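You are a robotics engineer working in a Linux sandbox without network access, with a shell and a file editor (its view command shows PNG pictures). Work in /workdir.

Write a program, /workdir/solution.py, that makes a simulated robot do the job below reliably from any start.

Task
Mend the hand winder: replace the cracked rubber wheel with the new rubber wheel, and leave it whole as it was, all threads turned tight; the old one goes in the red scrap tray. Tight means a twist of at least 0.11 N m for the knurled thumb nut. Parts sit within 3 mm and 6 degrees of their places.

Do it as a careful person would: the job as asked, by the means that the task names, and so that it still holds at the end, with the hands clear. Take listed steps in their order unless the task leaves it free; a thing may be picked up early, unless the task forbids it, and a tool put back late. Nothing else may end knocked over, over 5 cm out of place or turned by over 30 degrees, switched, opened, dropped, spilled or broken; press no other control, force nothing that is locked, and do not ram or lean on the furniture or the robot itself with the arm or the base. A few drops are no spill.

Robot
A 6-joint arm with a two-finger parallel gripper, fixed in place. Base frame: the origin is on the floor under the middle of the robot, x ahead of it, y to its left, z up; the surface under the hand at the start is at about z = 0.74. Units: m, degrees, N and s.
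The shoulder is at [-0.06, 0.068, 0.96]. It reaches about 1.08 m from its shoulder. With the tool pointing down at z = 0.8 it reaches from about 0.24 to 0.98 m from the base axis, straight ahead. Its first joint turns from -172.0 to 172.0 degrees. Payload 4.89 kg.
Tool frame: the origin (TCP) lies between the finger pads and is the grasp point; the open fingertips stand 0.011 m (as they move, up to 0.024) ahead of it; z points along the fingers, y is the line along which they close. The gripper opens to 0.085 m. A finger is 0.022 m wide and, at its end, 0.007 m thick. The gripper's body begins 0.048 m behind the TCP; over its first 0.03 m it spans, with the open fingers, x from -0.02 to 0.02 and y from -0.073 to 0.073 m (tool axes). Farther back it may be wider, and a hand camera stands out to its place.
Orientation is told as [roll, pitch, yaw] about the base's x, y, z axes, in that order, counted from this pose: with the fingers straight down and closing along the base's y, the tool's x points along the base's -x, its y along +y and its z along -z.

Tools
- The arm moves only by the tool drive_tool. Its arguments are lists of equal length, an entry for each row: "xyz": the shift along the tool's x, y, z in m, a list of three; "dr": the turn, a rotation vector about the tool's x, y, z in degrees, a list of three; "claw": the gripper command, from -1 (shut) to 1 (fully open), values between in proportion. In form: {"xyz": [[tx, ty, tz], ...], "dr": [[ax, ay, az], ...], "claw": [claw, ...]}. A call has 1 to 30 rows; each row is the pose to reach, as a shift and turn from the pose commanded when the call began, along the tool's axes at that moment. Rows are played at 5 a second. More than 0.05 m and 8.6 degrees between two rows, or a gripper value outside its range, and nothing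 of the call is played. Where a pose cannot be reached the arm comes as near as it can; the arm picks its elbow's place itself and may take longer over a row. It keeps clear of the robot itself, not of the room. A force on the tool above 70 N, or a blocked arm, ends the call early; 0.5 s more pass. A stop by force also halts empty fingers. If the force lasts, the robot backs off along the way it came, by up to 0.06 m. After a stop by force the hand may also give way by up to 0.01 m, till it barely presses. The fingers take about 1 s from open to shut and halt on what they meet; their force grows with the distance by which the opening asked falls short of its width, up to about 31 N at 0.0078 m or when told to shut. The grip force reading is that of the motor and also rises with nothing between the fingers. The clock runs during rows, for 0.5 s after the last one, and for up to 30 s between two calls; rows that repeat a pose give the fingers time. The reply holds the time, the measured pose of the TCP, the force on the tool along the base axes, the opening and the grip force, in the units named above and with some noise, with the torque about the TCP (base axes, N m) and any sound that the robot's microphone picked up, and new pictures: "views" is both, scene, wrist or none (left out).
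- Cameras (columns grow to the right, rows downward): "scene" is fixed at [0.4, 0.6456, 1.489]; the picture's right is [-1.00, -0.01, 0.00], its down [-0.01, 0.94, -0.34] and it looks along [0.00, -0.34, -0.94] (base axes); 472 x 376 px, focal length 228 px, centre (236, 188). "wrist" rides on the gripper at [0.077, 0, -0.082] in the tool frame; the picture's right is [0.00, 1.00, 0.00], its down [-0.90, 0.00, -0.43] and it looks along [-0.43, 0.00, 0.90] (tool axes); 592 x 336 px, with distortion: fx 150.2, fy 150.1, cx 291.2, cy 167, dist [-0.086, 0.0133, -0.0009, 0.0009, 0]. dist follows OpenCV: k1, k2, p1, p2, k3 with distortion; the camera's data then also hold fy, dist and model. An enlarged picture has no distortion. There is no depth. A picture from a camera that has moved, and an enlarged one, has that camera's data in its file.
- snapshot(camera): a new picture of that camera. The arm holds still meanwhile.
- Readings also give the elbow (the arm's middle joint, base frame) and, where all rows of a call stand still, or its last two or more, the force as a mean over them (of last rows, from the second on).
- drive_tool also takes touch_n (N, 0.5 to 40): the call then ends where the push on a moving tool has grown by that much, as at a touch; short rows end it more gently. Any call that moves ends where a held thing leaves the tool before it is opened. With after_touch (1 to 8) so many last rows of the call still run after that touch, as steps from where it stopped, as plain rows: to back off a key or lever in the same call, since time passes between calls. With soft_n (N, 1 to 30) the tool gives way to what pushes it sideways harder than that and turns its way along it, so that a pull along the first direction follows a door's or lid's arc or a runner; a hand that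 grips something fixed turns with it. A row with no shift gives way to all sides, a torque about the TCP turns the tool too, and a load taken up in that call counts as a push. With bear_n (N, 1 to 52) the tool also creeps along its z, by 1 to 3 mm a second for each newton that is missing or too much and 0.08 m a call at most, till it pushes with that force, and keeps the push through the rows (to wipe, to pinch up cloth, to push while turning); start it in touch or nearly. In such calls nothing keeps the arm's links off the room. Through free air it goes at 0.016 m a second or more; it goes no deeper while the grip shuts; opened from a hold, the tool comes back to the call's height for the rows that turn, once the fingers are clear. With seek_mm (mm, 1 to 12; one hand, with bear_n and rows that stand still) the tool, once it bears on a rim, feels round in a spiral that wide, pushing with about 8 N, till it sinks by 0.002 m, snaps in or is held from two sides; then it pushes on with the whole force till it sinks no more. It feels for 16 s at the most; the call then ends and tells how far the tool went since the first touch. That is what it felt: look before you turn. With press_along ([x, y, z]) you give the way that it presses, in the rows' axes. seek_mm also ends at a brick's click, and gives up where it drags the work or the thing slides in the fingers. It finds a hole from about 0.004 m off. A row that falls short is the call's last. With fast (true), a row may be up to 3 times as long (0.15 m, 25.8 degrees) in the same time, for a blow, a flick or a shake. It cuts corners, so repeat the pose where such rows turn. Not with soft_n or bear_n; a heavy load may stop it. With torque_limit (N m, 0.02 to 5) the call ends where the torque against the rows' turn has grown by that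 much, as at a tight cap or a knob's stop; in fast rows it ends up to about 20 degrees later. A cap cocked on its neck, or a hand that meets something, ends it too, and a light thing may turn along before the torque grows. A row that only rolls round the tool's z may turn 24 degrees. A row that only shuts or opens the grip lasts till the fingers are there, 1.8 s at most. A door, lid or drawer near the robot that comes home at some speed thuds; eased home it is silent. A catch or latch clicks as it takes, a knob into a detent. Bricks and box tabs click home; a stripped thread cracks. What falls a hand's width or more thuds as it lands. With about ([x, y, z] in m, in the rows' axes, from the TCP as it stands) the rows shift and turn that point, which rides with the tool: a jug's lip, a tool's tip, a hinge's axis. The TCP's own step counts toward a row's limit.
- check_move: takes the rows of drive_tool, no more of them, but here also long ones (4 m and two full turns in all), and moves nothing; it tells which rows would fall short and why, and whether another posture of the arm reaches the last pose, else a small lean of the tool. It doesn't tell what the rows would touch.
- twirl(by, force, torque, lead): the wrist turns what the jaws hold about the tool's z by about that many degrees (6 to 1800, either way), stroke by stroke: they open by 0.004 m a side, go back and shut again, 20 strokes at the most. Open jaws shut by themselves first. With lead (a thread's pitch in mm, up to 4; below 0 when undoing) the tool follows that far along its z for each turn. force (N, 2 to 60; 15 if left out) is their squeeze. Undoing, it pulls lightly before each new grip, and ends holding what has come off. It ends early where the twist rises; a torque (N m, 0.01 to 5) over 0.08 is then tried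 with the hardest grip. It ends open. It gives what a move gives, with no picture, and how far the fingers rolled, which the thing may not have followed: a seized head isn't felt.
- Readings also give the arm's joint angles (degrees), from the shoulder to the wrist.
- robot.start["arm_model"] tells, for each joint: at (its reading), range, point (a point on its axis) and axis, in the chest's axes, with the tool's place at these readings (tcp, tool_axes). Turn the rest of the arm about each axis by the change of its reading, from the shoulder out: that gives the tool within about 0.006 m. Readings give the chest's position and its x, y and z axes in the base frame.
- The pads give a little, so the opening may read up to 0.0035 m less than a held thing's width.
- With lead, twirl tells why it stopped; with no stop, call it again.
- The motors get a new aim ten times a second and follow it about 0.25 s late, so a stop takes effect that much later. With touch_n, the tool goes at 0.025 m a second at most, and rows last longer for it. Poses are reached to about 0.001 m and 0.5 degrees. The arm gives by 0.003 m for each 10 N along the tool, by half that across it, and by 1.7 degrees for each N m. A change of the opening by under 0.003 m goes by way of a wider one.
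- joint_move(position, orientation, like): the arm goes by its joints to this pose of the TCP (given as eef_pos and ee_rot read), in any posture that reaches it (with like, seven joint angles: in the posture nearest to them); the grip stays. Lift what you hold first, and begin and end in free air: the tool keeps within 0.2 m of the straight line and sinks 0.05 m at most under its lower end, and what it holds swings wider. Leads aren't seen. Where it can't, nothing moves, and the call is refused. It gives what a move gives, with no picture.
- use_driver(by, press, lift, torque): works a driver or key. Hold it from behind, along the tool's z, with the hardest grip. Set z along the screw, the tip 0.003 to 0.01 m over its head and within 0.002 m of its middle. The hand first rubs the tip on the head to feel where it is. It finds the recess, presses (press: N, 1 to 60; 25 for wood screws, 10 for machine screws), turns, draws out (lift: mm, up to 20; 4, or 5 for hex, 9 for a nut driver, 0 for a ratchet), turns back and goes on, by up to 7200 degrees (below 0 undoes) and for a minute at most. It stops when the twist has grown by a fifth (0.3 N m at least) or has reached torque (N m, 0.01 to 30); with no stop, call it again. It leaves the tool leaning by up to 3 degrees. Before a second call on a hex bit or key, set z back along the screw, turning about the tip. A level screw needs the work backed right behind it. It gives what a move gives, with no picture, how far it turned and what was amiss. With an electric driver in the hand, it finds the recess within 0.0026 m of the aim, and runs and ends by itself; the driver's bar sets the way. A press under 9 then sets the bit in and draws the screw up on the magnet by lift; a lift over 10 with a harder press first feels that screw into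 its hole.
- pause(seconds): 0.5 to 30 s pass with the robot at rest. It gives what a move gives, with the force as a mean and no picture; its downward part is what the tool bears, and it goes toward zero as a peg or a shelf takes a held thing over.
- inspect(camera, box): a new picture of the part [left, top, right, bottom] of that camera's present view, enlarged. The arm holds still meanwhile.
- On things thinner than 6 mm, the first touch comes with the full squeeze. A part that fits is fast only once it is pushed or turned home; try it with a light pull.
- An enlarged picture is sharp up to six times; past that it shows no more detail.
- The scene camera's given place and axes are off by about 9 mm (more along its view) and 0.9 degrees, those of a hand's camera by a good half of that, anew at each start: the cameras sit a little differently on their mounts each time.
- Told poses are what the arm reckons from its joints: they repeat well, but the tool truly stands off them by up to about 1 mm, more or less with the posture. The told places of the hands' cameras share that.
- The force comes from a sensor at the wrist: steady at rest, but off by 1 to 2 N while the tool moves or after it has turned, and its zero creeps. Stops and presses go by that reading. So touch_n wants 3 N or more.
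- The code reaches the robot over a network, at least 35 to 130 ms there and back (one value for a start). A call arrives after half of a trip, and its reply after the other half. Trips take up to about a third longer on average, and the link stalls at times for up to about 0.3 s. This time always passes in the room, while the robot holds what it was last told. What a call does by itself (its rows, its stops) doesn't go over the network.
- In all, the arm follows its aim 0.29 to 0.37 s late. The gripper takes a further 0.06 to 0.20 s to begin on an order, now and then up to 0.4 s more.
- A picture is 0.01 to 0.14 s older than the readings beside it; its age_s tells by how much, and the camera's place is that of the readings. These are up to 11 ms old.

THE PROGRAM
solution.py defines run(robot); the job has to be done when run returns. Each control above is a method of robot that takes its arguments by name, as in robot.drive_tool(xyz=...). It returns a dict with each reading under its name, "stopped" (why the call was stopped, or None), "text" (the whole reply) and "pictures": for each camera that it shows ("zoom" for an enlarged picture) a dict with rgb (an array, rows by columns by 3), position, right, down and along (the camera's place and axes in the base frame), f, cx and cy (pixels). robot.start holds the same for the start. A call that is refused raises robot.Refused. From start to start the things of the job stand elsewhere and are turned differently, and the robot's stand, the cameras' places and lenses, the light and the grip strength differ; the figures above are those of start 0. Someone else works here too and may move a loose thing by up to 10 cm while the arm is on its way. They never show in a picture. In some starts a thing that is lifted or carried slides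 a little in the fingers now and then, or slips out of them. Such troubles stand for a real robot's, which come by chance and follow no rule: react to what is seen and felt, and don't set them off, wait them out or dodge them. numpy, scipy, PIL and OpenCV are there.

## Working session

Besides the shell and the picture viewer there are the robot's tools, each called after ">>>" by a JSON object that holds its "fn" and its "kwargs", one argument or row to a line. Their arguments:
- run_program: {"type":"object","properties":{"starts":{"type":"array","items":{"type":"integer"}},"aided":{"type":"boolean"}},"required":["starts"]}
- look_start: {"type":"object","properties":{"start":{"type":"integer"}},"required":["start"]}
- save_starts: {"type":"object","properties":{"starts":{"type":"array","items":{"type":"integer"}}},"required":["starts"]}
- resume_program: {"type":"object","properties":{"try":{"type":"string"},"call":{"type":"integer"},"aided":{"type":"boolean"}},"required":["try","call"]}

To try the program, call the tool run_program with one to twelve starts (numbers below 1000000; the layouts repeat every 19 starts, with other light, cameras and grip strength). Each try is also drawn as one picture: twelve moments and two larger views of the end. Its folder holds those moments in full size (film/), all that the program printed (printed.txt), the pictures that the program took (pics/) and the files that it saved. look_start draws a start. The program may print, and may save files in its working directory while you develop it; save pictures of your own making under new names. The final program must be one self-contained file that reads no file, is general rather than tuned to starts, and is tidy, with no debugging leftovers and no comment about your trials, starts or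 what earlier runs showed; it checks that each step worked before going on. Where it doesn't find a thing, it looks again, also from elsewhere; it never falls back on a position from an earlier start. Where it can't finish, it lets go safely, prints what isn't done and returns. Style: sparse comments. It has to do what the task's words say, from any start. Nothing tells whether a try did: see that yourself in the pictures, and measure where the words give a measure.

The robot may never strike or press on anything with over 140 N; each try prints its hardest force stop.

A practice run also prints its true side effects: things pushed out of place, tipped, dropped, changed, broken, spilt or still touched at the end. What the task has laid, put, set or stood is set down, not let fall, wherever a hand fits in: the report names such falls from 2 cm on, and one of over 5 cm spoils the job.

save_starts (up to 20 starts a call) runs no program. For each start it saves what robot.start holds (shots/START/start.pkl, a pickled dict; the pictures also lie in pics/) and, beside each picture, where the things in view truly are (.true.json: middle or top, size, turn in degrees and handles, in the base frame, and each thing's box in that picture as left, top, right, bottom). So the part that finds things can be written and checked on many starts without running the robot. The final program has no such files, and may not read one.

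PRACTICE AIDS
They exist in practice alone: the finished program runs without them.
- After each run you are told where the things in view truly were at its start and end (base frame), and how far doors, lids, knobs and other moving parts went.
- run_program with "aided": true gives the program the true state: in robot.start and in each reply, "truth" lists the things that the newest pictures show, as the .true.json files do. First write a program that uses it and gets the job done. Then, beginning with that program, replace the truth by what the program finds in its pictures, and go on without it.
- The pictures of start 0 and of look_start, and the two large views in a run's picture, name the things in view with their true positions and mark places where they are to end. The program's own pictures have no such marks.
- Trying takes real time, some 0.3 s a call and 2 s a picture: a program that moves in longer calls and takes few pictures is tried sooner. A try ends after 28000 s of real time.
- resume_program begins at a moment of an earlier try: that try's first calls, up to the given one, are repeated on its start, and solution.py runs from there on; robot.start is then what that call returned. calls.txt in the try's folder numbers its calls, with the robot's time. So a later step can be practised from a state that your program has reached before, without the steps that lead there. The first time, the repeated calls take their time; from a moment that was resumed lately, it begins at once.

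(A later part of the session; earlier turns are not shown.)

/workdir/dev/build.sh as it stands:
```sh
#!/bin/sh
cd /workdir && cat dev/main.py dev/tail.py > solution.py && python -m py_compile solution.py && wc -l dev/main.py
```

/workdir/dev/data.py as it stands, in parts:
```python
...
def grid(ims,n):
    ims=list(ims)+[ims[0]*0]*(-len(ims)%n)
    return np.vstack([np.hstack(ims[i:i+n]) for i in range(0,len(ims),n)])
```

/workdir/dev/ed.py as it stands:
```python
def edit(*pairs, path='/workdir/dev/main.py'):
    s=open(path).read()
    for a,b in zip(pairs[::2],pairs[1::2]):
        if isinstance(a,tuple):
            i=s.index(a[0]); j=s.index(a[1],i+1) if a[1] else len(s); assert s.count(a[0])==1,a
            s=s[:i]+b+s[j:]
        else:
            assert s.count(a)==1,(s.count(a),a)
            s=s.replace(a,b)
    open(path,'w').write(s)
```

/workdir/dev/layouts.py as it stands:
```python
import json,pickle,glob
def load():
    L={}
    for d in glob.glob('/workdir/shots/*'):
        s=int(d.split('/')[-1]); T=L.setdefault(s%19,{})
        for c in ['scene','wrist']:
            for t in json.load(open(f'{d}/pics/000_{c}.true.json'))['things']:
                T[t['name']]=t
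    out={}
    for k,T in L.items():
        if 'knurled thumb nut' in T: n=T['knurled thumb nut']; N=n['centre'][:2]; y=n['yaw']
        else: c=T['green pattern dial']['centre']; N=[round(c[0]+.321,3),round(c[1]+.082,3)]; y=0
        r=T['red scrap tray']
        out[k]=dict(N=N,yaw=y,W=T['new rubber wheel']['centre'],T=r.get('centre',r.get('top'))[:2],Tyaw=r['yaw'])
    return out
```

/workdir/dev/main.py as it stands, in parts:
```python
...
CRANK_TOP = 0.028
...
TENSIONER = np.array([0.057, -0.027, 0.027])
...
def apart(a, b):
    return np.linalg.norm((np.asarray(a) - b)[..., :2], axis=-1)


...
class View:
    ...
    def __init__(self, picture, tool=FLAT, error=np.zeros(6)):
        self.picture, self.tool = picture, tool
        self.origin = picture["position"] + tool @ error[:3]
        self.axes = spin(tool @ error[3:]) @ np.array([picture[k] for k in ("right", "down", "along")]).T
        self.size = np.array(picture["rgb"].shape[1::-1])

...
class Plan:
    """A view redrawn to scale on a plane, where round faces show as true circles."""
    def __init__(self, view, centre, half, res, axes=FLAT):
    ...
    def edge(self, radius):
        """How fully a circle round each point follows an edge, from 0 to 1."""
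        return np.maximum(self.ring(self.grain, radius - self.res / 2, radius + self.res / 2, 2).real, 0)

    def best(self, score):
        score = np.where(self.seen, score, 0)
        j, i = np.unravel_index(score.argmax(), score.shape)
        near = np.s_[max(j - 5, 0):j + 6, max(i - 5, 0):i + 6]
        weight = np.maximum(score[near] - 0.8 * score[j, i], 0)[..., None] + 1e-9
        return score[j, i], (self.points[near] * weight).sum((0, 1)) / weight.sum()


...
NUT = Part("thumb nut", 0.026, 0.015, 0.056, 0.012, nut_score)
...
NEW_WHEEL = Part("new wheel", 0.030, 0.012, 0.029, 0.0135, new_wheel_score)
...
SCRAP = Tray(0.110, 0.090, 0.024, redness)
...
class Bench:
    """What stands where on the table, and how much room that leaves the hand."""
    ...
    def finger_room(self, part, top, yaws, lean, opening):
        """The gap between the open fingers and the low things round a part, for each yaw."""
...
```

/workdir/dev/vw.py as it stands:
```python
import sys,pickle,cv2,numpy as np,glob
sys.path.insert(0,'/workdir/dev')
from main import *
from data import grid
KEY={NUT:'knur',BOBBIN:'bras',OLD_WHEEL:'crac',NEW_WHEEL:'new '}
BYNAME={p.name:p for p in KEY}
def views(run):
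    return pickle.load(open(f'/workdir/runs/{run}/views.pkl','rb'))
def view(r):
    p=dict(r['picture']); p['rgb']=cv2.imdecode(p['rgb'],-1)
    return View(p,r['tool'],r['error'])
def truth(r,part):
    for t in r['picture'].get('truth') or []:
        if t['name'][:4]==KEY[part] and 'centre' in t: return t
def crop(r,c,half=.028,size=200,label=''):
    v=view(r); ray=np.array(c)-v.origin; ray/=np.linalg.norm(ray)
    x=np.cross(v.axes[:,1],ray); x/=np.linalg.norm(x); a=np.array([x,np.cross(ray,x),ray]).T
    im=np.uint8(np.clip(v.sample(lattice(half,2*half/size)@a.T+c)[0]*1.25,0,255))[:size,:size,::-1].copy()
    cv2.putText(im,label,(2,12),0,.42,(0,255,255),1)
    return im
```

>>> {"fn": "run_program", "kwargs": {
  "starts": [119,69,77,130,131,132,133,134,135,136],
  "aided": true
}}

```text
start 119: the program ran to its end; ended at 1093 s after 703 calls; force stops 0; side effects: none; picture: runs/029_start119/film.png
truly, at the start (base frame, m): new rubber wheel middle [0.292, 0.522, 0.75], turned 115.0 degrees; brass bobbin middle [0.484, 0.617, 0.775], turned 0.0 degrees; knurled thumb nut middle [0.484, 0.617, 0.788], turned 0.0 degrees; red scrap tray top [0.465, 0.48, 0.744], turned -126.0 degrees; green pattern dial middle [0.163, 0.535, 0.896], turned to -60.0 degrees (shut -60.0, open 60.0); blue spares tray middle [0.267, 0.509, 0.748], turned 8.0 degrees; red scrap tray middle [0.465, 0.48, 0.752], turned 54.0 degrees
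truly, at the end (base frame, m): new rubber wheel middle [0.484, 0.617, 0.763], turned 39.0 degrees; brass bobbin middle [0.484, 0.617, 0.775], turned 0.0 degrees; knurled thumb nut middle [0.484, 0.617, 0.788], turned -86.0 degrees; cracked rubber wheel middle [0.466, 0.483, 0.75], turned -26.0 degrees; red scrap tray top [0.465, 0.48, 0.744], turned -126.0 degrees; green pattern dial middle [0.163, 0.535, 0.896], turned to -60.0 degrees (shut -60.0, open 60.0); winder crank middle [0.416, 0.617, 0.764], turned to 0.5 degrees (shut 0.0, open 360.0); winder reel middle [0.55, 0.631, 0.779], turned -180.0 degrees; red scrap tray middle [0.465, 0.48, 0.752], turned 54.0 degrees; winder leaflet middle [0.441, 0.788, 0.873], turned -7.0 degrees; blue spares tray middle [0.267, 0.51, 0.748], turned 8.0 degrees; cream lifter lever middle [0.038, 0.576, 0.893], turned to 0.0 degrees (shut 0.0, open 55.0)
truly, parts that move: green pattern dial turns from -60 (shut) to 60 (open) degrees: -60 at the start, -60 to -60 on the way, -60 at the end; winder crank turns from 0 (shut) to 360 (open) degrees: 0 at the start, 0 to 0.5 on the way, 0.5 at the end; cream lifter lever turns from 0 (shut) to 55 (open) degrees: 0 at the start, 0 to 0 on the way, 0 at the end
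Trying again: the new wheel left the fingers.
Trying again: the new wheel left the fingers.
Trying again: the new wheel left the fingers.
Trying again: the fingers missed the new wheel.
Trying again: the new wheel left the fingers.
Trying again: the new wheel left the fingers.
Trying again: the new wheel left the fingers.
The winder is mended.

start 69: the program ran to its end; ended at 835 s after 489 calls; force stops 0; side effects: bw crank was changed; picture: runs/029_start69/film.png
truly, at the start (base frame, m): new rubber wheel middle [0.629, 0.114, 0.746], turned 91.0 degrees; knurled thumb nut middle [0.767, -0.184, 0.788], turned -90.0 degrees; red scrap tray top [0.654, -0.198, 0.744], turned -170.0 degrees; green pattern dial middle [0.685, 0.138, 0.896], turned to -60.0 degrees (shut -60.0, open 60.0); red scrap tray middle [0.654, -0.198, 0.752], turned 10.0 degrees; blue spares tray middle [0.632, -0.018, 0.748], turned -90.0 degrees; winder crank middle [0.767, -0.116, 0.764], turned to 0.0 degrees (shut 0.0, open 360.0); winder reel middle [0.781, -0.249, 0.779], turned 90.0 degrees
truly, at the end (base frame, m): new rubber wheel middle [0.736, -0.177, 0.758], turned 132.0 degrees; brass bobbin middle [0.663, -0.304, 0.746], turned -112.0 degrees; knurled thumb nut middle [0.715, -0.264, 0.75], turned -20.0 degrees; cracked rubber wheel middle [0.659, -0.201, 0.75], turned -16.0 degrees; red scrap tray top [0.654, -0.198, 0.744], turned -170.0 degrees; winder reel middle [0.781, -0.249, 0.779], turned 90.0 degrees; winder crank middle [0.766, -0.116, 0.764], turned to 23.8 degrees (shut 0.0, open 360.0); red scrap tray middle [0.654, -0.198, 0.752], turned 10.0 degrees; winder leaflet middle [0.946, -0.163, 0.873], turned -87.0 degrees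; green pattern dial middle [0.685, 0.138, 0.896], turned to -60.0 degrees (shut -60.0, open 60.0); blue spares tray middle [0.632, -0.018, 0.748], turned -90.0 degrees
truly, parts that move: green pattern dial turns from -60 (shut) to 60 (open) degrees: -60 at the start, -60 to -60 on the way, -60 at the end; winder crank turns from 0 (shut) to 360 (open) degrees: 0 at the start, -0.1 to 23.8 on the way, 23.8 at the end; cream lifter lever turns from 0 (shut) to 55 (open) degrees: 0 at the start, 0 to 0 on the way, 0 at the end; red trip lever slides from 0 (shut) to 36 (open) mm: 0 at the start, 0 to 0 on the way, 0 at the end
Trying again: the thumb nut left the fingers.
Trying again: the cracked wheel left the fingers.
Trying again: the cracked wheel left the fingers.
Trying again: the new wheel left the fingers.
Trying again: the new wheel left the fingers.
Trying again: the new wheel left the fingers.
Trying again: the fingers met something over the new wheel.
Trying again: the fingers met something over the new wheel.
Trying again: the fingers met something over the new wheel.
Trying again: the fingers missed the new wheel.
Trying again: the fingers missed the new wheel.
Trying again: the fingers missed the new wheel.
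Trying again: the fingers missed the new wheel.
Stopped: it failed too often. Not done: fit the new wheel, refit the bobbin, turn the thumb nut tight, check the scrap tray.

start 77: the program ran to its end; ended at 859 s after 555 calls; force stops 0; side effects: none; picture: runs/029_start77/film.png
truly, at the start (base frame, m): knurled thumb nut middle [0.717, -0.334, 0.788], turned -90.0 degrees; red scrap tray top [0.602, -0.361, 0.744], turned -26.0 degrees
truly, at the end (base frame, m): new rubber wheel middle [0.717, -0.334, 0.763], turned 136.0 degrees; brass bobbin middle [0.717, -0.334, 0.775], turned -101.0 degrees; knurled thumb nut middle [0.717, -0.334, 0.788], turned -6.0 degrees; cracked rubber wheel middle [0.605, -0.365, 0.75], turned -101.0 degrees; red scrap tray top [0.602, -0.361, 0.744], turned -26.0 degrees; winder crank middle [0.717, -0.266, 0.764], turned to -0.0 degrees (shut 0.0, open 360.0); green pattern dial middle [0.635, -0.012, 0.896], turned to -60.0 degrees (shut -60.0, open 60.0); winder reel middle [0.731, -0.399, 0.779], turned 90.0 degrees; red scrap tray middle [0.602, -0.361, 0.752], turned 154.0 degrees; blue spares tray middle [0.582, -0.168, 0.748], turned -90.0 degrees; winder leaflet middle [0.912, -0.291, 0.873], turned -86.0 degrees; cream lifter lever middle [0.676, 0.113, 0.893], turned to 0.0 degrees (shut 0.0, open 55.0)
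truly, parts that move: green pattern dial turns from -60 (shut) to 60 (open) degrees: -60 at the start, -60 to -60 on the way, -60 at the end; winder crank turns from 0 (shut) to 360 (open) degrees: 0 at the start, 0 to 0 on the way, -0 at the end; cream lifter lever turns from 0 (shut) to 55 (open) degrees: 0 at the start, 0 to 0 on the way, 0 at the end
Trying again: the thumb nut left the fingers.
Trying again: the bobbin left the fingers.
Trying again: the thumb nut left the fingers.
Trying again: the thumb nut left the fingers.
Trying again: the thumb nut left the fingers.
Trying again: the thumb nut left the fingers.
The winder is mended.

start 130: the program ran to its end; ended at 794 s after 528 calls; force stops 0; side effects: none; picture: runs/029_start130/film.png
truly, at the start (base frame, m): new rubber wheel middle [0.458, 0.503, 0.746], turned 115.0 degrees; knurled thumb nut middle [0.434, 0.667, 0.788], turned 0.0 degrees; red scrap tray top [0.564, 0.532, 0.744], turned 180.0 degrees; green pattern dial middle [0.113, 0.585, 0.896], turned to -60.0 degrees (shut -60.0, open 60.0); blue spares tray middle [0.269, 0.532, 0.748], turned 0.0 degrees; winder crank middle [0.366, 0.667, 0.764], turned to 0.0 degrees (shut 0.0, open 360.0)
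truly, at the end (base frame, m): knurled thumb nut middle [0.434, 0.667, 0.788], turned -131.0 degrees; cracked rubber wheel middle [0.567, 0.533, 0.75], turned -81.0 degrees; red scrap tray top [0.564, 0.532, 0.744], turned 180.0 degrees; winder crank middle [0.366, 0.667, 0.764], turned to -0.0 degrees (shut 0.0, open 360.0); green pattern dial middle [0.113, 0.585, 0.896], turned to -60.0 degrees (shut -60.0, open 60.0); winder reel middle [0.5, 0.681, 0.779], turned 180.0 degrees; blue spares tray middle [0.269, 0.532, 0.748], turned 0.0 degrees; winder leaflet middle [0.406, 0.863, 0.873], turned 0.0 degrees; red scrap tray middle [0.564, 0.532, 0.752], turned 0.0 degrees; cream lifter lever middle [-0.012, 0.626, 0.893], turned to 0.0 degrees (shut 0.0, open 55.0)
truly, parts that move: green pattern dial turns from -60 (shut) to 60 (open) degrees: -60 at the start, -60 to -60 on the way, -60 at the end; winder crank turns from 0 (shut) to 360 (open) degrees: 0 at the start, 0 to 0 on the way, -0 at the end; cream lifter lever turns from 0 (shut) to 55 (open) degrees: 0 at the start, 0 to 0 on the way, 0 at the end
Trying again: the thumb nut left the fingers.
Trying again: the bobbin left the fingers.
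Trying again: the thumb nut left the fingers.
Trying again: the thumb nut left the fingers.
Trying again: the fingers missed the thumb nut.
Trying again: the thumb nut left the fingers.
Trying again: the thumb nut left the fingers.
The winder is mended.

start 131: the program ran to its end; ended at 640 s after 380 calls; force stops 0; side effects: none; picture: runs/029_start131/film.png
truly, at the start (base frame, m): new rubber wheel middle [0.31, 0.678, 0.746], turned 86.0 degrees; knurled thumb nut middle [0.334, 0.617, 0.788], turned 0.0 degrees; red scrap tray top [0.464, 0.482, 0.744], turned 180.0 degrees; green pattern dial middle [0.013, 0.535, 0.896], turned to -60.0 degrees (shut -60.0, open 60.0); winder crank middle [0.266, 0.617, 0.764], turned to 0.0 degrees (shut 0.0, open 360.0); blue spares tray middle [0.169, 0.482, 0.748], turned 0.0 degrees; winder leaflet middle [0.338, 0.824, 0.873], turned 1.0 degrees; winder reel middle [0.4, 0.631, 0.779], turned 180.0 degrees
truly, at the end (base frame, m): knurled thumb nut middle [0.334, 0.617, 0.789], turned -105.0 degrees; cracked rubber wheel middle [0.466, 0.484, 0.75], turned -62.0 degrees; red scrap tray top [0.464, 0.482, 0.744], turned 180.0 degrees; winder crank middle [0.266, 0.617, 0.764], turned to 0.0 degrees (shut 0.0, open 360.0); winder reel middle [0.4, 0.631, 0.779], turned 180.0 degrees; green pattern dial middle [0.013, 0.535, 0.896], turned to -60.0 degrees (shut -60.0, open 60.0); blue spares tray middle [0.169, 0.482, 0.748], turned 0.0 degrees; red scrap tray middle [0.464, 0.482, 0.752], turned 0.0 degrees; winder leaflet middle [0.338, 0.824, 0.873], turned 1.0 degrees; cream lifter lever middle [-0.112, 0.576, 0.893], turned to 0.0 degrees (shut 0.0, open 55.0)
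truly, parts that move: green pattern dial turns from -60 (shut) to 60 (open) degrees: -60 at the start, -60 to -60 on the way, -60 at the end; winder crank turns from 0 (shut) to 360 (open) degrees: 0 at the start, 0 to 0 on the way, 0 at the end; cream lifter lever turns from 0 (shut) to 55 (open) degrees: 0 at the start, 0 to 0 on the way, 0 at the end
Trying again: the new wheel left the fingers.
Trying again: the bobbin left the fingers.
Trying again: the bobbin left the fingers.
Trying again: the thumb nut left the fingers.
Trying again: the thumb nut left the fingers.
Trying again: the thumb nut left the fingers.
The winder is mended.

start 132: the program ran to its end; ended at 788 s after 504 calls; force stops 0; side effects: none; picture: runs/029_start132/film.png
truly, at the start (base frame, m): new rubber wheel middle [0.301, 0.616, 0.746], turned 35.0 degrees; knurled thumb nut middle [0.484, 0.617, 0.788], turned 0.0 degrees; red scrap tray top [0.438, 0.49, 0.744], turned 2.0 degrees; green pattern dial middle [0.163, 0.535, 0.896], turned to -60.0 degrees (shut -60.0, open 60.0); cream lifter lever middle [0.038, 0.576, 0.893], turned to 0.0 degrees (shut 0.0, open 55.0); blue spares tray middle [0.319, 0.482, 0.748], turned 0.0 degrees; winder crank middle [0.416, 0.617, 0.764], turned to 0.0 degrees (shut 0.0, open 360.0); red scrap tray middle [0.438, 0.49, 0.752], turned -178.0 degrees
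truly, at the end (base frame, m): new rubber wheel middle [0.484, 0.617, 0.763], turned 115.0 degrees; brass bobbin middle [0.484, 0.617, 0.775], turned -3.0 degrees; knurled thumb nut middle [0.484, 0.617, 0.789], turned 148.0 degrees; cracked rubber wheel middle [0.437, 0.492, 0.75], turned -66.0 degrees; red scrap tray top [0.438, 0.49, 0.744], turned 2.0 degrees; green pattern dial middle [0.163, 0.535, 0.896], turned to -60.0 degrees (shut -60.0, open 60.0); winder crank middle [0.416, 0.617, 0.764], turned to 0.0 degrees (shut 0.0, open 360.0); red scrap tray middle [0.438, 0.49, 0.752], turned -178.0 degrees; winder reel middle [0.55, 0.631, 0.779], turned -180.0 degrees; blue spares tray middle [0.319, 0.482, 0.748], turned 0.0 degrees; winder leaflet middle [0.511, 0.807, 0.873], turned -4.0 degrees; cream lifter lever middle [0.038, 0.576, 0.893], turned to 0.0 degrees (shut 0.0, open 55.0)
truly, parts that move: green pattern dial turns from -60 (shut) to 60 (open) degrees: -60 at the start, -60 to -60 on the way, -60 at the end; cream lifter lever turns from 0 (shut) to 55 (open) degrees: 0 at the start, 0 to 0 on the way, 0 at the end; winder crank turns from 0 (shut) to 360 (open) degrees: 0 at the start, 0 to 0 on the way, 0 at the end; spare machine foot holder slides from 0 (shut) to 9 (open) mm: 0 at the start, 0 to 0 on the way, 0 at the end
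Trying again: the thumb nut left the fingers.
Trying again: the thumb nut left the fingers.
Trying again: the thumb nut left the fingers.
Trying again: the thumb nut left the fingers.
Trying again: the thumb nut left the fingers.
Trying again: the thumb nut left the fingers.
The winder is mended.

start 133: the program ran to its end; ended at 688 s after 396 calls; force stops 0; side effects: none; picture: runs/029_start133/film.png
truly, at the start (base frame, m): new rubber wheel middle [0.387, 0.558, 0.746], turned -47.0 degrees; brass bobbin middle [0.534, 0.617, 0.775], turned 0.0 degrees; knurled thumb nut middle [0.534, 0.617, 0.788], turned 0.0 degrees; cracked rubber wheel middle [0.534, 0.617, 0.763], turned 0.0 degrees; red scrap tray top [0.503, 0.5, 0.744], turned -82.0 degrees; red scrap tray middle [0.503, 0.5, 0.752], turned 98.0 degrees; blue spares tray middle [0.369, 0.482, 0.748], turned 0.0 degrees; green pattern dial middle [0.213, 0.535, 0.896], turned to -60.0 degrees (shut -60.0, open 60.0); winder crank middle [0.466, 0.617, 0.764], turned to 0.0 degrees (shut 0.0, open 360.0); winder reel middle [0.6, 0.631, 0.779], turned 180.0 degrees
truly, at the end (base frame, m): new rubber wheel middle [0.534, 0.617, 0.763], turned -117.0 degrees; brass bobbin middle [0.534, 0.617, 0.775], turned 1.0 degrees; knurled thumb nut middle [0.534, 0.617, 0.789], turned -81.0 degrees; cracked rubber wheel middle [0.504, 0.503, 0.75], turned -28.0 degrees; red scrap tray top [0.503, 0.5, 0.744], turned -82.0 degrees; green pattern dial middle [0.213, 0.535, 0.896], turned to -60.0 degrees (shut -60.0, open 60.0); winder crank middle [0.466, 0.617, 0.764], turned to 0.0 degrees (shut 0.0, open 360.0); red scrap tray middle [0.503, 0.5, 0.752], turned 98.0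 degrees; winder reel middle [0.6, 0.631, 0.779], turned 180.0 degrees; blue spares tray middle [0.369, 0.482, 0.748], turned 0.0 degrees; winder leaflet middle [0.526, 0.797, 0.873], turned -8.0 degrees; cream lifter lever middle [0.088, 0.576, 0.893], turned to 0.0 degrees (shut 0.0, open 55.0)
truly, parts that move: green pattern dial turns from -60 (shut) to 60 (open) degrees: -60 at the start, -60 to -60 on the way, -60 at the end; winder crank turns from 0 (shut) to 360 (open) degrees: 0 at the start, 0 to 0 on the way, 0 at the end; cream lifter lever turns from 0 (shut) to 55 (open) degrees: 0 at the start, 0 to 0 on the way, 0 at the end
Trying again: the thumb nut left the fingers.
Trying again: the thumb nut left the fingers.
Trying again: the bobbin left the fingers.
Trying again: the cracked wheel left the fingers.
Trying again: the thumb nut left the fingers.
Trying again: the thumb nut left the fingers.
The winder is mended.

start 134: the program ran to its end; ended at 764 s after 503 calls; force stops 0; side effects: none; picture: runs/029_start134/film.png
truly, at the start (base frame, m): new rubber wheel middle [0.538, -0.257, 0.746], turned 124.0 degrees; brass bobbin middle [0.717, -0.334, 0.775], turned -90.0 degrees; knurled thumb nut middle [0.717, -0.334, 0.788], turned -90.0 degrees; cracked rubber wheel middle [0.717, -0.334, 0.763], turned -90.0 degrees; red scrap tray top [0.602, -0.361, 0.744], turned -26.0 degrees; green pattern dial middle [0.635, -0.012, 0.896], turned to -60.0 degrees (shut -60.0, open 60.0); blue spares tray middle [0.582, -0.168, 0.748], turned -90.0 degrees; cream lifter lever middle [0.676, 0.113, 0.893], turned to 0.0 degrees (shut 0.0, open 55.0); winder crank middle [0.717, -0.266, 0.764], turned to 0.0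 degrees (shut 0.0, open 360.0); red scrap tray middle [0.602, -0.361, 0.752], turned 154.0 degrees; spare machine foot holder middle [0.703, 0.182, 0.854], slid to 0.0 (shut 0.0, open 0.009); red trip lever middle [0.733, 0.207, 0.872], slid to 0.0 (shut 0.0, open 0.036); winder reel middle [0.731, -0.399, 0.779], turned 90.0 degrees
truly, at the end (base frame, m): new rubber wheel middle [0.717, -0.334, 0.763], turned 159.0 degrees; brass bobbin middle [0.717, -0.334, 0.775], turned -103.0 degrees; knurled thumb nut middle [0.717, -0.334, 0.789], turned 128.0 degrees; cracked rubber wheel middle [0.603, -0.365, 0.75], turned -70.0 degrees; red scrap tray top [0.601, -0.362, 0.744], turned -26.0 degrees; winder crank middle [0.717, -0.266, 0.764], turned to -0.4 degrees (shut 0.0, open 360.0); green pattern dial middle [0.635, -0.012, 0.896], turned to -60.0 degrees (shut -60.0, open 60.0); winder reel middle [0.731, -0.399, 0.779], turned 90.0 degrees; red scrap tray middle [0.601, -0.362, 0.752], turned 154.0 degrees; blue spares tray middle [0.582, -0.168, 0.748], turned -90.0 degrees; winder leaflet middle [0.912, -0.291, 0.873], turned -86.0 degrees; cream lifter lever middle [0.676, 0.113, 0.893], turned to 0.0 degrees (shut 0.0, open 55.0)
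truly, parts that move: green pattern dial turns from -60 (shut) to 60 (open) degrees: -60 at the start, -60 to -60 on the way, -60 at the end; cream lifter lever turns from 0 (shut) to 55 (open) degrees: 0 at the start, 0 to 0 on the way, 0 at the end; winder crank turns from 0 (shut) to 360 (open) degrees: 0 at the start, -0.4 to 0.3 on the way, -0.4 at the end; spare machine foot holder slides from 0 (shut) to 9 (open) mm: 0 at the start, 0 to 0 on the way, 0 at the end; red trip lever slides from 0 (shut) to 36 (open) mm: 0 at the start, 0 to 0 on the way, 0 at the end
Trying again: the thumb nut left the fingers.
Trying again: the thumb nut left the fingers.
Trying again: the thumb nut left the fingers.
Trying again: the fingers met something over the thumb nut.
Trying again: the thumb nut left the fingers.
Trying again: the bobbin left the fingers.
Trying again: the cracked wheel left the fingers.
The winder is mended.

start 135: the program ran to its end; ended at 672 s after 379 calls; force stops 0; side effects: none; picture: runs/029_start135/film.png
truly, at the start (base frame, m): new rubber wheel middle [0.487, 0.534, 0.746], turned -27.0 degrees; brass bobbin middle [0.534, 0.617, 0.775], turned 0.0 degrees; knurled thumb nut middle [0.534, 0.617, 0.788], turned 0.0 degrees; cracked rubber wheel middle [0.534, 0.617, 0.763], turned 0.0 degrees; red scrap tray top [0.664, 0.482, 0.744], turned 180.0 degrees
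truly, at the end (base frame, m): new rubber wheel middle [0.534, 0.617, 0.763], turned -116.0 degrees; knurled thumb nut middle [0.534, 0.617, 0.788], turned 33.0 degrees; cracked rubber wheel middle [0.668, 0.481, 0.75], turned 4.0 degrees; red scrap tray top [0.664, 0.482, 0.744], turned 180.0 degrees; green pattern dial middle [0.213, 0.535, 0.896], turned to -60.0 degrees (shut -60.0, open 60.0); winder crank middle [0.466, 0.617, 0.764], turned to 0.0 degrees (shut 0.0, open 360.0); winder reel middle [0.6, 0.631, 0.779], turned -180.0 degrees; blue spares tray middle [0.369, 0.482, 0.748], turned 0.0 degrees; winder leaflet middle [0.514, 0.806, 0.873], turned -3.0 degrees; red scrap tray middle [0.664, 0.482, 0.752], turned 0.0 degrees; cream lifter lever middle [0.088, 0.576, 0.893], turned to 0.0 degrees (shut 0.0, open 55.0)
truly, parts that move: green pattern dial turns from -60 (shut) to 60 (open) degrees: -60 at the start, -60 to -60 on the way, -60 at the end; winder crank turns from 0 (shut) to 360 (open) degrees: 0 at the start, 0 to 0 on the way, 0 at the end; cream lifter lever turns from 0 (shut) to 55 (open) degrees: 0 at the start, 0 to 0 on the way, 0 at the end
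Trying again: the thumb nut left the fingers.
Trying again: the bobbin left the fingers.
Trying again: the cracked wheel left the fingers.
Trying again: the bobbin left the fingers.
Trying again: the thumb nut left the fingers.
Trying again: the thumb nut left the fingers.
The winder is mended.

start 136: the program ran to its end; ended at 688 s after 389 calls; force stops 0; side effects: none; picture: runs/029_start136/film.png
truly, at the start (base frame, m): new rubber wheel middle [0.38, 0.353, 0.746], turned -57.0 degrees; knurled thumb nut middle [0.584, 0.667, 0.788], turned 0.0 degrees; red scrap tray top [0.714, 0.532, 0.744], turned 180.0 degrees; green pattern dial middle [0.263, 0.585, 0.896], turned to -60.0 degrees (shut -60.0, open 60.0); cream lifter lever middle [0.138, 0.626, 0.893], turned to 0.0 degrees (shut 0.0, open 55.0); blue spares tray middle [0.419, 0.532, 0.748], turned 0.0 degrees; winder crank middle [0.516, 0.667, 0.764], turned to 0.0 degrees (shut 0.0, open 360.0)
truly, at the end (base frame, m): knurled thumb nut middle [0.584, 0.667, 0.789], turned 98.0 degrees; cracked rubber wheel middle [0.716, 0.535, 0.75], turned -80.0 degrees; red scrap tray top [0.714, 0.532, 0.744], turned 180.0 degrees; green pattern dial middle [0.263, 0.585, 0.896], turned to -60.0 degrees (shut -60.0, open 60.0); winder crank middle [0.516, 0.667, 0.764], turned to 0.0 degrees (shut 0.0, open 360.0); winder reel middle [0.65, 0.681, 0.779], turned 180.0 degrees; blue spares tray middle [0.419, 0.532, 0.748], turned 0.0 degrees; winder leaflet middle [0.61, 0.855, 0.873], turned 6.0 degrees; red scrap tray middle [0.714, 0.532, 0.752], turned 0.0 degrees; cream lifter lever middle [0.138, 0.626, 0.893], turned to 0.0 degrees (shut 0.0, open 55.0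)
truly, parts that move: green pattern dial turns from -60 (shut) to 60 (open) degrees: -60 at the start, -60 to -60 on the way, -60 at the end; cream lifter lever turns from 0 (shut) to 55 (open) degrees: 0 at the start, 0 to 0 on the way, 0 at the end; winder crank turns from 0 (shut) to 360 (open) degrees: 0 at the start, 0 to 0 on the way, 0 at the end
Trying again: the bobbin left the fingers.
Trying again: the new wheel left the fingers.
Trying again: the new wheel left the fingers.
Trying again: the new wheel left the fingers.
Trying again: the bobbin left the fingers.
The winder is mended.
```

```bash
cd /workdir; awk '/DROP/{n++} n>=6' runs/029_start69/log.txt | grep -v "fit_tray\|^fresh\|> look\|> find\|> survey\|> change\|> fly\|> hover\|> grasp" | grep -n "truth\|grasp_for\|!\|touch_n': [45]\|look_at" | sed 's/0\././g; s/, /,/g' | cut -c1-190 | head -60
```

```text
3:      truth new rubber wheel [.735,-.177,.758] tilt 180 yaw 133.0
4:! hover([.767,-.1838,.74],9.94) Retry('the new wheel left the fingers')
5:! thread_on(new wheel) Retry('the new wheel left the fingers')
6:! mount(new wheel) Retry('the new wheel left the fingers')
24:= grasp_for(new wheel,[.7346,-.1781,.764],(0,14,-14)) -> (26.21,0,.037)
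30:= look_at(new wheel) -> True
31:   #356 t569 n16 [.7356,-.1773,.7918] [-.3,.0,26.4] F [.0,-.4,.9] Tz -.02 w .0373 {'touch_n': 5} stopped in row 14: the force on the tool changed by as much as was ask  
32:! pick_up(new wheel) Retry('the fingers met something over the new wheel')
33:! thread_on(new wheel) Retry('the fingers met something over the new wheel')
34:! mount(new wheel) Retry('the fingers met something over the new wheel')
47:= grasp_for(new wheel,[.7346,-.1776,.764],(0,14,-14)) -> (26.26,-14,.044)
54:= look_at(new wheel) -> True
55:   #370 t592 n17 [.7299,-.1805,.7886] [.0,-14.0,26.0] F [.3,-.1,1.0] Tz .01 w .0439 {'touch_n': 5} stopped in row 16: the force on the tool changed by as much as was ask  
56:! pick_up(new wheel) Retry('the fingers met something over the new wheel')
57:! thread_on(new wheel) Retry('the fingers met something over the new wheel')
58:! mount(new wheel) Retry('the fingers met something over the new wheel')
72:= grasp_for(new wheel,[.7347,-.1777,.764],(0,14,-14)) -> (-153.8,14,.044)
79:= look_at(new wheel) -> True
80:   #385 t619 n17 [.7294,-.1802,.7881] [-.2,14.1,-154.0] F [.8,-.1,1.1] Tz .0 w .0445 {'touch_n': 5} stopped in row 16: the force on the tool changed by as much as was ask  
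81:! pick_up(new wheel) Retry('the fingers met something over the new wheel')
82:! thread_on(new wheel) Retry('the fingers met something over the new wheel')
83:! mount(new wheel) Retry('the fingers met something over the new wheel')
97:= grasp_for(new wheel,[.7349,-.1778,.764],(0,14,-14)) -> (-153.8,0,.044)
103:= look_at(new wheel) -> True
109:= grasp_for(new wheel,[.7347,-.1773,.764],(0,14,-14),8.665) -> (-153.7,0,.037)
114:   #406 t683 n20 [.7345,-.1775,.7915] [-.4,.0,-153.7] F [.7,-.6,.9] Tz -.01 w .0373 {'touch_n': 4} stopped in row 18: the force on the tool changed by as much as was ask  
117:! set_right(new wheel) Retry('the fingers missed the new wheel')
118:! pick_up(new wheel) Retry('the fingers missed the new wheel')
119:! thread_on(new wheel) Retry('the fingers missed the new wheel')
120:! mount(new wheel) Retry('the fingers missed the new wheel')
133:= grasp_for(new wheel,[.7349,-.1778,.764],(0,14,-14)) -> (26.24,0,.044)
139:= look_at(new wheel) -> True
145:= grasp_for(new wheel,[.7351,-.1771,.764],(0,14,-14),3.762) -> (23.3,0,.037)
150:   #428 t723 n20 [.7357,-.1772,.7918] [.3,-.1,23.2] F [.4,-.2,1.0] Tz -.03 w .0367 {'touch_n': 4} stopped in row 18: the force on the tool changed by as much as was ask  
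153:! set_right(new wheel) Retry('the fingers missed the new wheel')
154:! pick_up(new wheel) Retry('the fingers missed the new wheel')
155:! thread_on(new wheel) Retry('the fingers missed the new wheel')
156:! mount(new wheel) Retry('the fingers missed the new wheel')
169:= grasp_for(new wheel,[.7347,-.1778,.764],(0,14,-14)) -> (26.24,-14,.044)
176:= look_at(new wheel) -> True
184:= grasp_for(new wheel,[.7353,-.1773,.764],(0,14,-14),6.002) -> (23.29,-14,.037)
190:   #454 t766 n21 [.7302,-.1797,.7893] [-.2,-14.0,23.2] F [.6,.1,.6] Tz -.02 w .0373 {'touch_n': 4} stopped in row 19: the force on the tool changed by as much as was ask  
192:      truth new rubber wheel [.736,-.178,.758] tilt 180 yaw 133.0
194:! set_right(new wheel) Retry('the fingers missed the new wheel')
195:! pick_up(new wheel) Retry('the fingers missed the new wheel')
196:! thread_on(new wheel) Retry('the fingers missed the new wheel')
197:! mount(new wheel) Retry('the fingers missed the new wheel')
200:      truth new rubber wheel [.735,-.177,.758] tilt 180 yaw 132.0
212:= grasp_for(new wheel,[.7354,-.1779,.764],(0,14,-14)) -> (-156.8,14,.037)
220:= look_at(new wheel) -> True
229:= grasp_for(new wheel,[.7348,-.1778,.764],(0,14,-14),9.256) -> (-153.8,14,.044)
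235:   #483 t824 n21 [.7297,-.1807,.788] [.0,14.1,-153.8] F [.6,.3,.5] Tz -.02 w .0448 {'touch_n': 4} stopped in row 20: the force on the tool changed by as much as was ask  
237:      truth new rubber wheel [.736,-.177,.758] tilt 180 yaw 132.0
239:! set_right(new wheel) Retry('the fingers missed the new wheel')
240:! pick_up(new wheel) Retry('the fingers missed the new wheel')
241:! thread_on(new wheel) Retry('the fingers missed the new wheel')
242:! mount(new wheel) Retry('the fingers missed the new wheel')
243:! attempt(new wheel) Unfinished('it failed too often')
```

```bash
cd /workdir; cat > /tmp/a.py <<'EOF'
import sys; sys.path.insert(0,'/workdir/dev')
from vw import *
V=views('029_start69'); t=[]
for k,r in V.items():
    q=truth(r,NEW_WHEEL)
    if q and r['what']=='new wheel' and apart(q['centre'],[.74,-.18,0])<.05 and r['tcp'][2]<.9 and not r['held']:
        t.append(crop(r,q['centre'],.06,330,f"{k} {q['centre']} {q['tilt']}"))
cv2.imwrite('/workdir/v/a.png',grid(t[:8],4))
EOF
python3 /tmp/a.py
```

```text
(no output)
```

View /workdir/v/a.png

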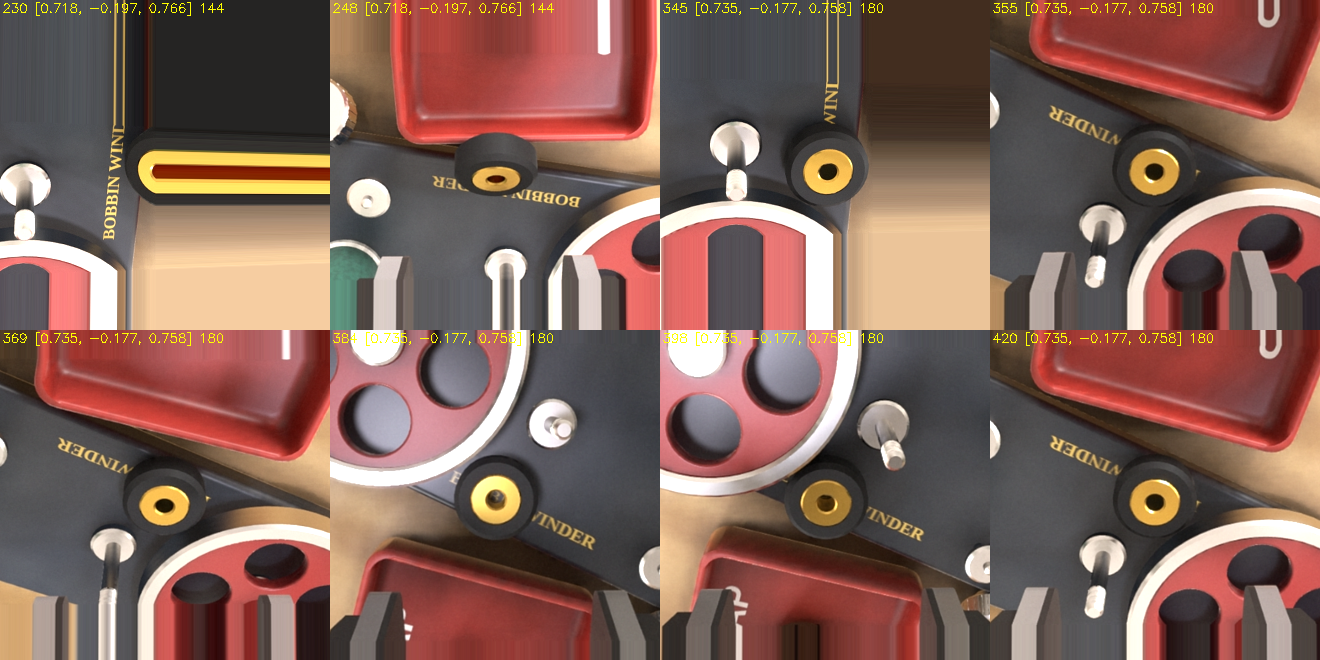

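```bash
cd /workdir; cat > /tmp/e1.py <<'EOF'
import sys; sys.path.insert(0,'/workdir/dev')
from ed import edit
edit("""    def __init__(self, base, spindle, heading, facing):
        self.base, self.spindle, self.heading, self.table = base, spindle, heading, spindle[2]
""","""    def __init__(self, base, spindle, heading, facing, mounted):
        self.base, self.spindle, self.heading, self.table = base, spindle, heading, spindle[2]
        self.mounted = mounted
""",
"Bench(arm.base, self.spindle, heading, self.facing)","Bench(arm.base, self.spindle, heading, self.facing, self.mounted)",
("        for u, v, radius, top in (","            height = np.maximum(height, top *"),
"""        for u, v, top, radius in (*self.FITTINGS, *[(0, 0, part.seat, part.width / 2) for part in self.mounted]):
""",
"""    HALF, RES = 0.6, 0.004
""","""    HALF, RES = 0.6, 0.004
    # Crank wheel, its handle, spindle, collar, reel and tensioner: along, across, top, radius.
    FITTINGS = ((-0.068, 0, CRANK_TOP, 0.053), (-0.099, 0, 0.066, 0.009), (0, 0, NUT.seat, 0.003),
                (0, 0, 0.017, 0.007), (0.065, 0.014, 0.07, 0.016), (*TENSIONER, 0.009))
""")
EOF
python3 /tmp/e1.py; cat dev/t5.py; cat > /tmp/a.py <<'EOF'
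import sys; sys.path.insert(0,'/workdir/dev')
from vw import *
V=views('029_start69')
sp=np.array([.767,-.1838,.74]); b=Bench(np.array([-.06,.068,.96]),sp,-90,0,[]); b.trays[SCRAP]=np.array([.654,-.198,.74]),10
y=np.arange(0,180,6.); np.set_printoptions(precision=0,suppress=True,linewidth=200)
print(y)
for lean in (0,14,-14): print(b.finger_room(NEW_WHEEL,np.array([.7347,-.1777,.764]),y,lean,.037)*1e3)
k=[k for k,r in V.items() if r['what']=='survey'][0]
for z in (.024,.026,.028,.03):
  for kk in (384,398,k):
    p=Plan(view(V[kk]),np.array([.767,-.116,.74+z]),.07,.0004)
    r=max((p.best(p.edge(r))[0],r,tuple(np.round(p.best(p.edge(r))[1],4).tolist())) for r in np.arange(.047,.057,.0005)); print(z,kk,r)
EOF
python3 /tmp/a.py
```

```text
import sys,glob,cv2,numpy as np,types
sys.path.insert(0,'/workdir/dev')
from main import *
from layouts import load
LL=load()
def job_for(k):
    d=[d for d in sorted(glob.glob('/workdir/runs/01[1-9]_start*/map.png')) if int(d.split('start')[1].split('/')[0])%19==k]
    if not d: return None
    m=cv2.imread(d[-1])[::-1]; v=LL[k]
    j=Job.__new__(Job); j.table=.74; j.spindle=level(v['N'],.74); b=j.bench=Bench(np.array([.06,0,.96]),j.spindle,v['yaw'],v['yaw']+90); j.blocked=[]
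    tall=m[...,0]>0; b.bare=m[...,1]>0
    b.room=(ndimage.distance_transform_edt(~tall) - ndimage.distance_transform_edt(tall)) * b.RES
    b.arm_room=b.distance_to(tall&(b.depth>np.percentile(b.depth[b.bare],2)+.06))
    b.trays={SCRAP:(level(v['T'],.74),v['Tyaw']),SPARES:(j.spindle+spin(UP*v['yaw'])@[-.165,-.135,0],v['yaw'])}
    j.arm=types.SimpleNamespace(base=np.array([.06,0,.96]),yaw=v['yaw']+120)
    return j
if __name__=='__main__':
  for k in range(19):
    j=job_for(k)
    if not j: continue
    top=np.array(LL[k]['W'])+UP*.006
    out=[]
    for leans in ((0,),LEANS):
        g=j.grasp_for(NEW_WHEEL,top,leans)
        out.append((round(g.yaw),g.lean,round(g.opening,3),round(float(j.bench.crowding(top,g.yaw,g.lean)),2),round(float(j.bench.finger_room(NEW_WHEEL,top,np.array([g.yaw]),g.lean,g.opening)[0]),4)))
    print(k,*out)
[  0.   6.  12.  18.  24.  30.  36.  42.  48.  54.  60.  66.  72.  78.  84.  90.  96. 102. 108. 114. 120. 126. 132. 138. 144. 150. 156. 162. 168. 174.]
[-11.  -9.  -9.  -7.  -6.  -4.  -1.   0.  -2.  -5.  -8. -12. -15. -16. -16. -12.  -9.  -6.  -8.  -9. -10. -11. -11. -11. -11. -11. -11. -11. -11. -10.]
[-12. -11. -10.  -9.  -8.  -7.  -8. -10. -13. -16. -19. -19. -19. -18. -16. -12.  -9.  -9. -10. -10. -12. -12. -13. -12. -13. -13. -13. -12. -12. -12.]
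[-11.  -9.  -9.  -7.  -6.  -4.  -1.   0.  -2.  -5.  -8. -12. -15. -18. -18. -19. -19. -17. -14. -11. -10. -11. -12. -12. -13. -13. -13. -13. -12. -12.]
0.024 384 (np.float64(0.42568871103260025), np.float64(0.0495), (0.765, -0.1181, 0.764))
0.024 398 (np.float64(0.38368891298436414), np.float64(0.0505), (0.7652, -0.118, 0.764))
0.024 30 (np.float64(0.7959851937283735), np.float64(0.051000000000000004), (0.7686, -0.1178, 0.764))
0.026 384 (np.float64(0.4227810169900214), np.float64(0.049), (0.765, -0.1186, 0.766))
0.026 398 (np.float64(0.3847124845724198), np.float64(0.05), (0.7658, -0.1182, 0.766))
0.026 30 (np.float64(0.8007130461102392), np.float64(0.051000000000000004), (0.7678, -0.1181, 0.766))
0.028 384 (np.float64(0.4228777679225313), np.float64(0.0485), (0.765, -0.119, 0.768))
0.028 398 (np.float64(0.3840057237596618), np.float64(0.049), (0.7659, -0.1188, 0.768))
0.028 30 (np.float64(0.7980384788580003), np.float64(0.0505), (0.7668, -0.1182, 0.768))
0.03 384 (np.float64(0.4233696693523143), np.float64(0.048), (0.765, -0.1196, 0.77))
0.03 398 (np.float64(0.3833876461985176), np.float64(0.0485), (0.7664, -0.119, 0.77))
0.03 30 (np.float64(0.8030021456426115), np.float64(0.0505), (0.766, -0.1185, 0.77))
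```

```bash
cd /workdir; sed -i 's/FITTINGS = ((-0.068, 0, CRANK_TOP, 0.053)/FITTINGS = ((-CRANK_TO_SPINDLE, 0, CRANK_TOP, 0.051)/' dev/main.py; sh dev/build.sh; awk 'length>120{print FILENAME": "FNR": "length}' dev/main.py
```

```text
1228 dev/main.py
```

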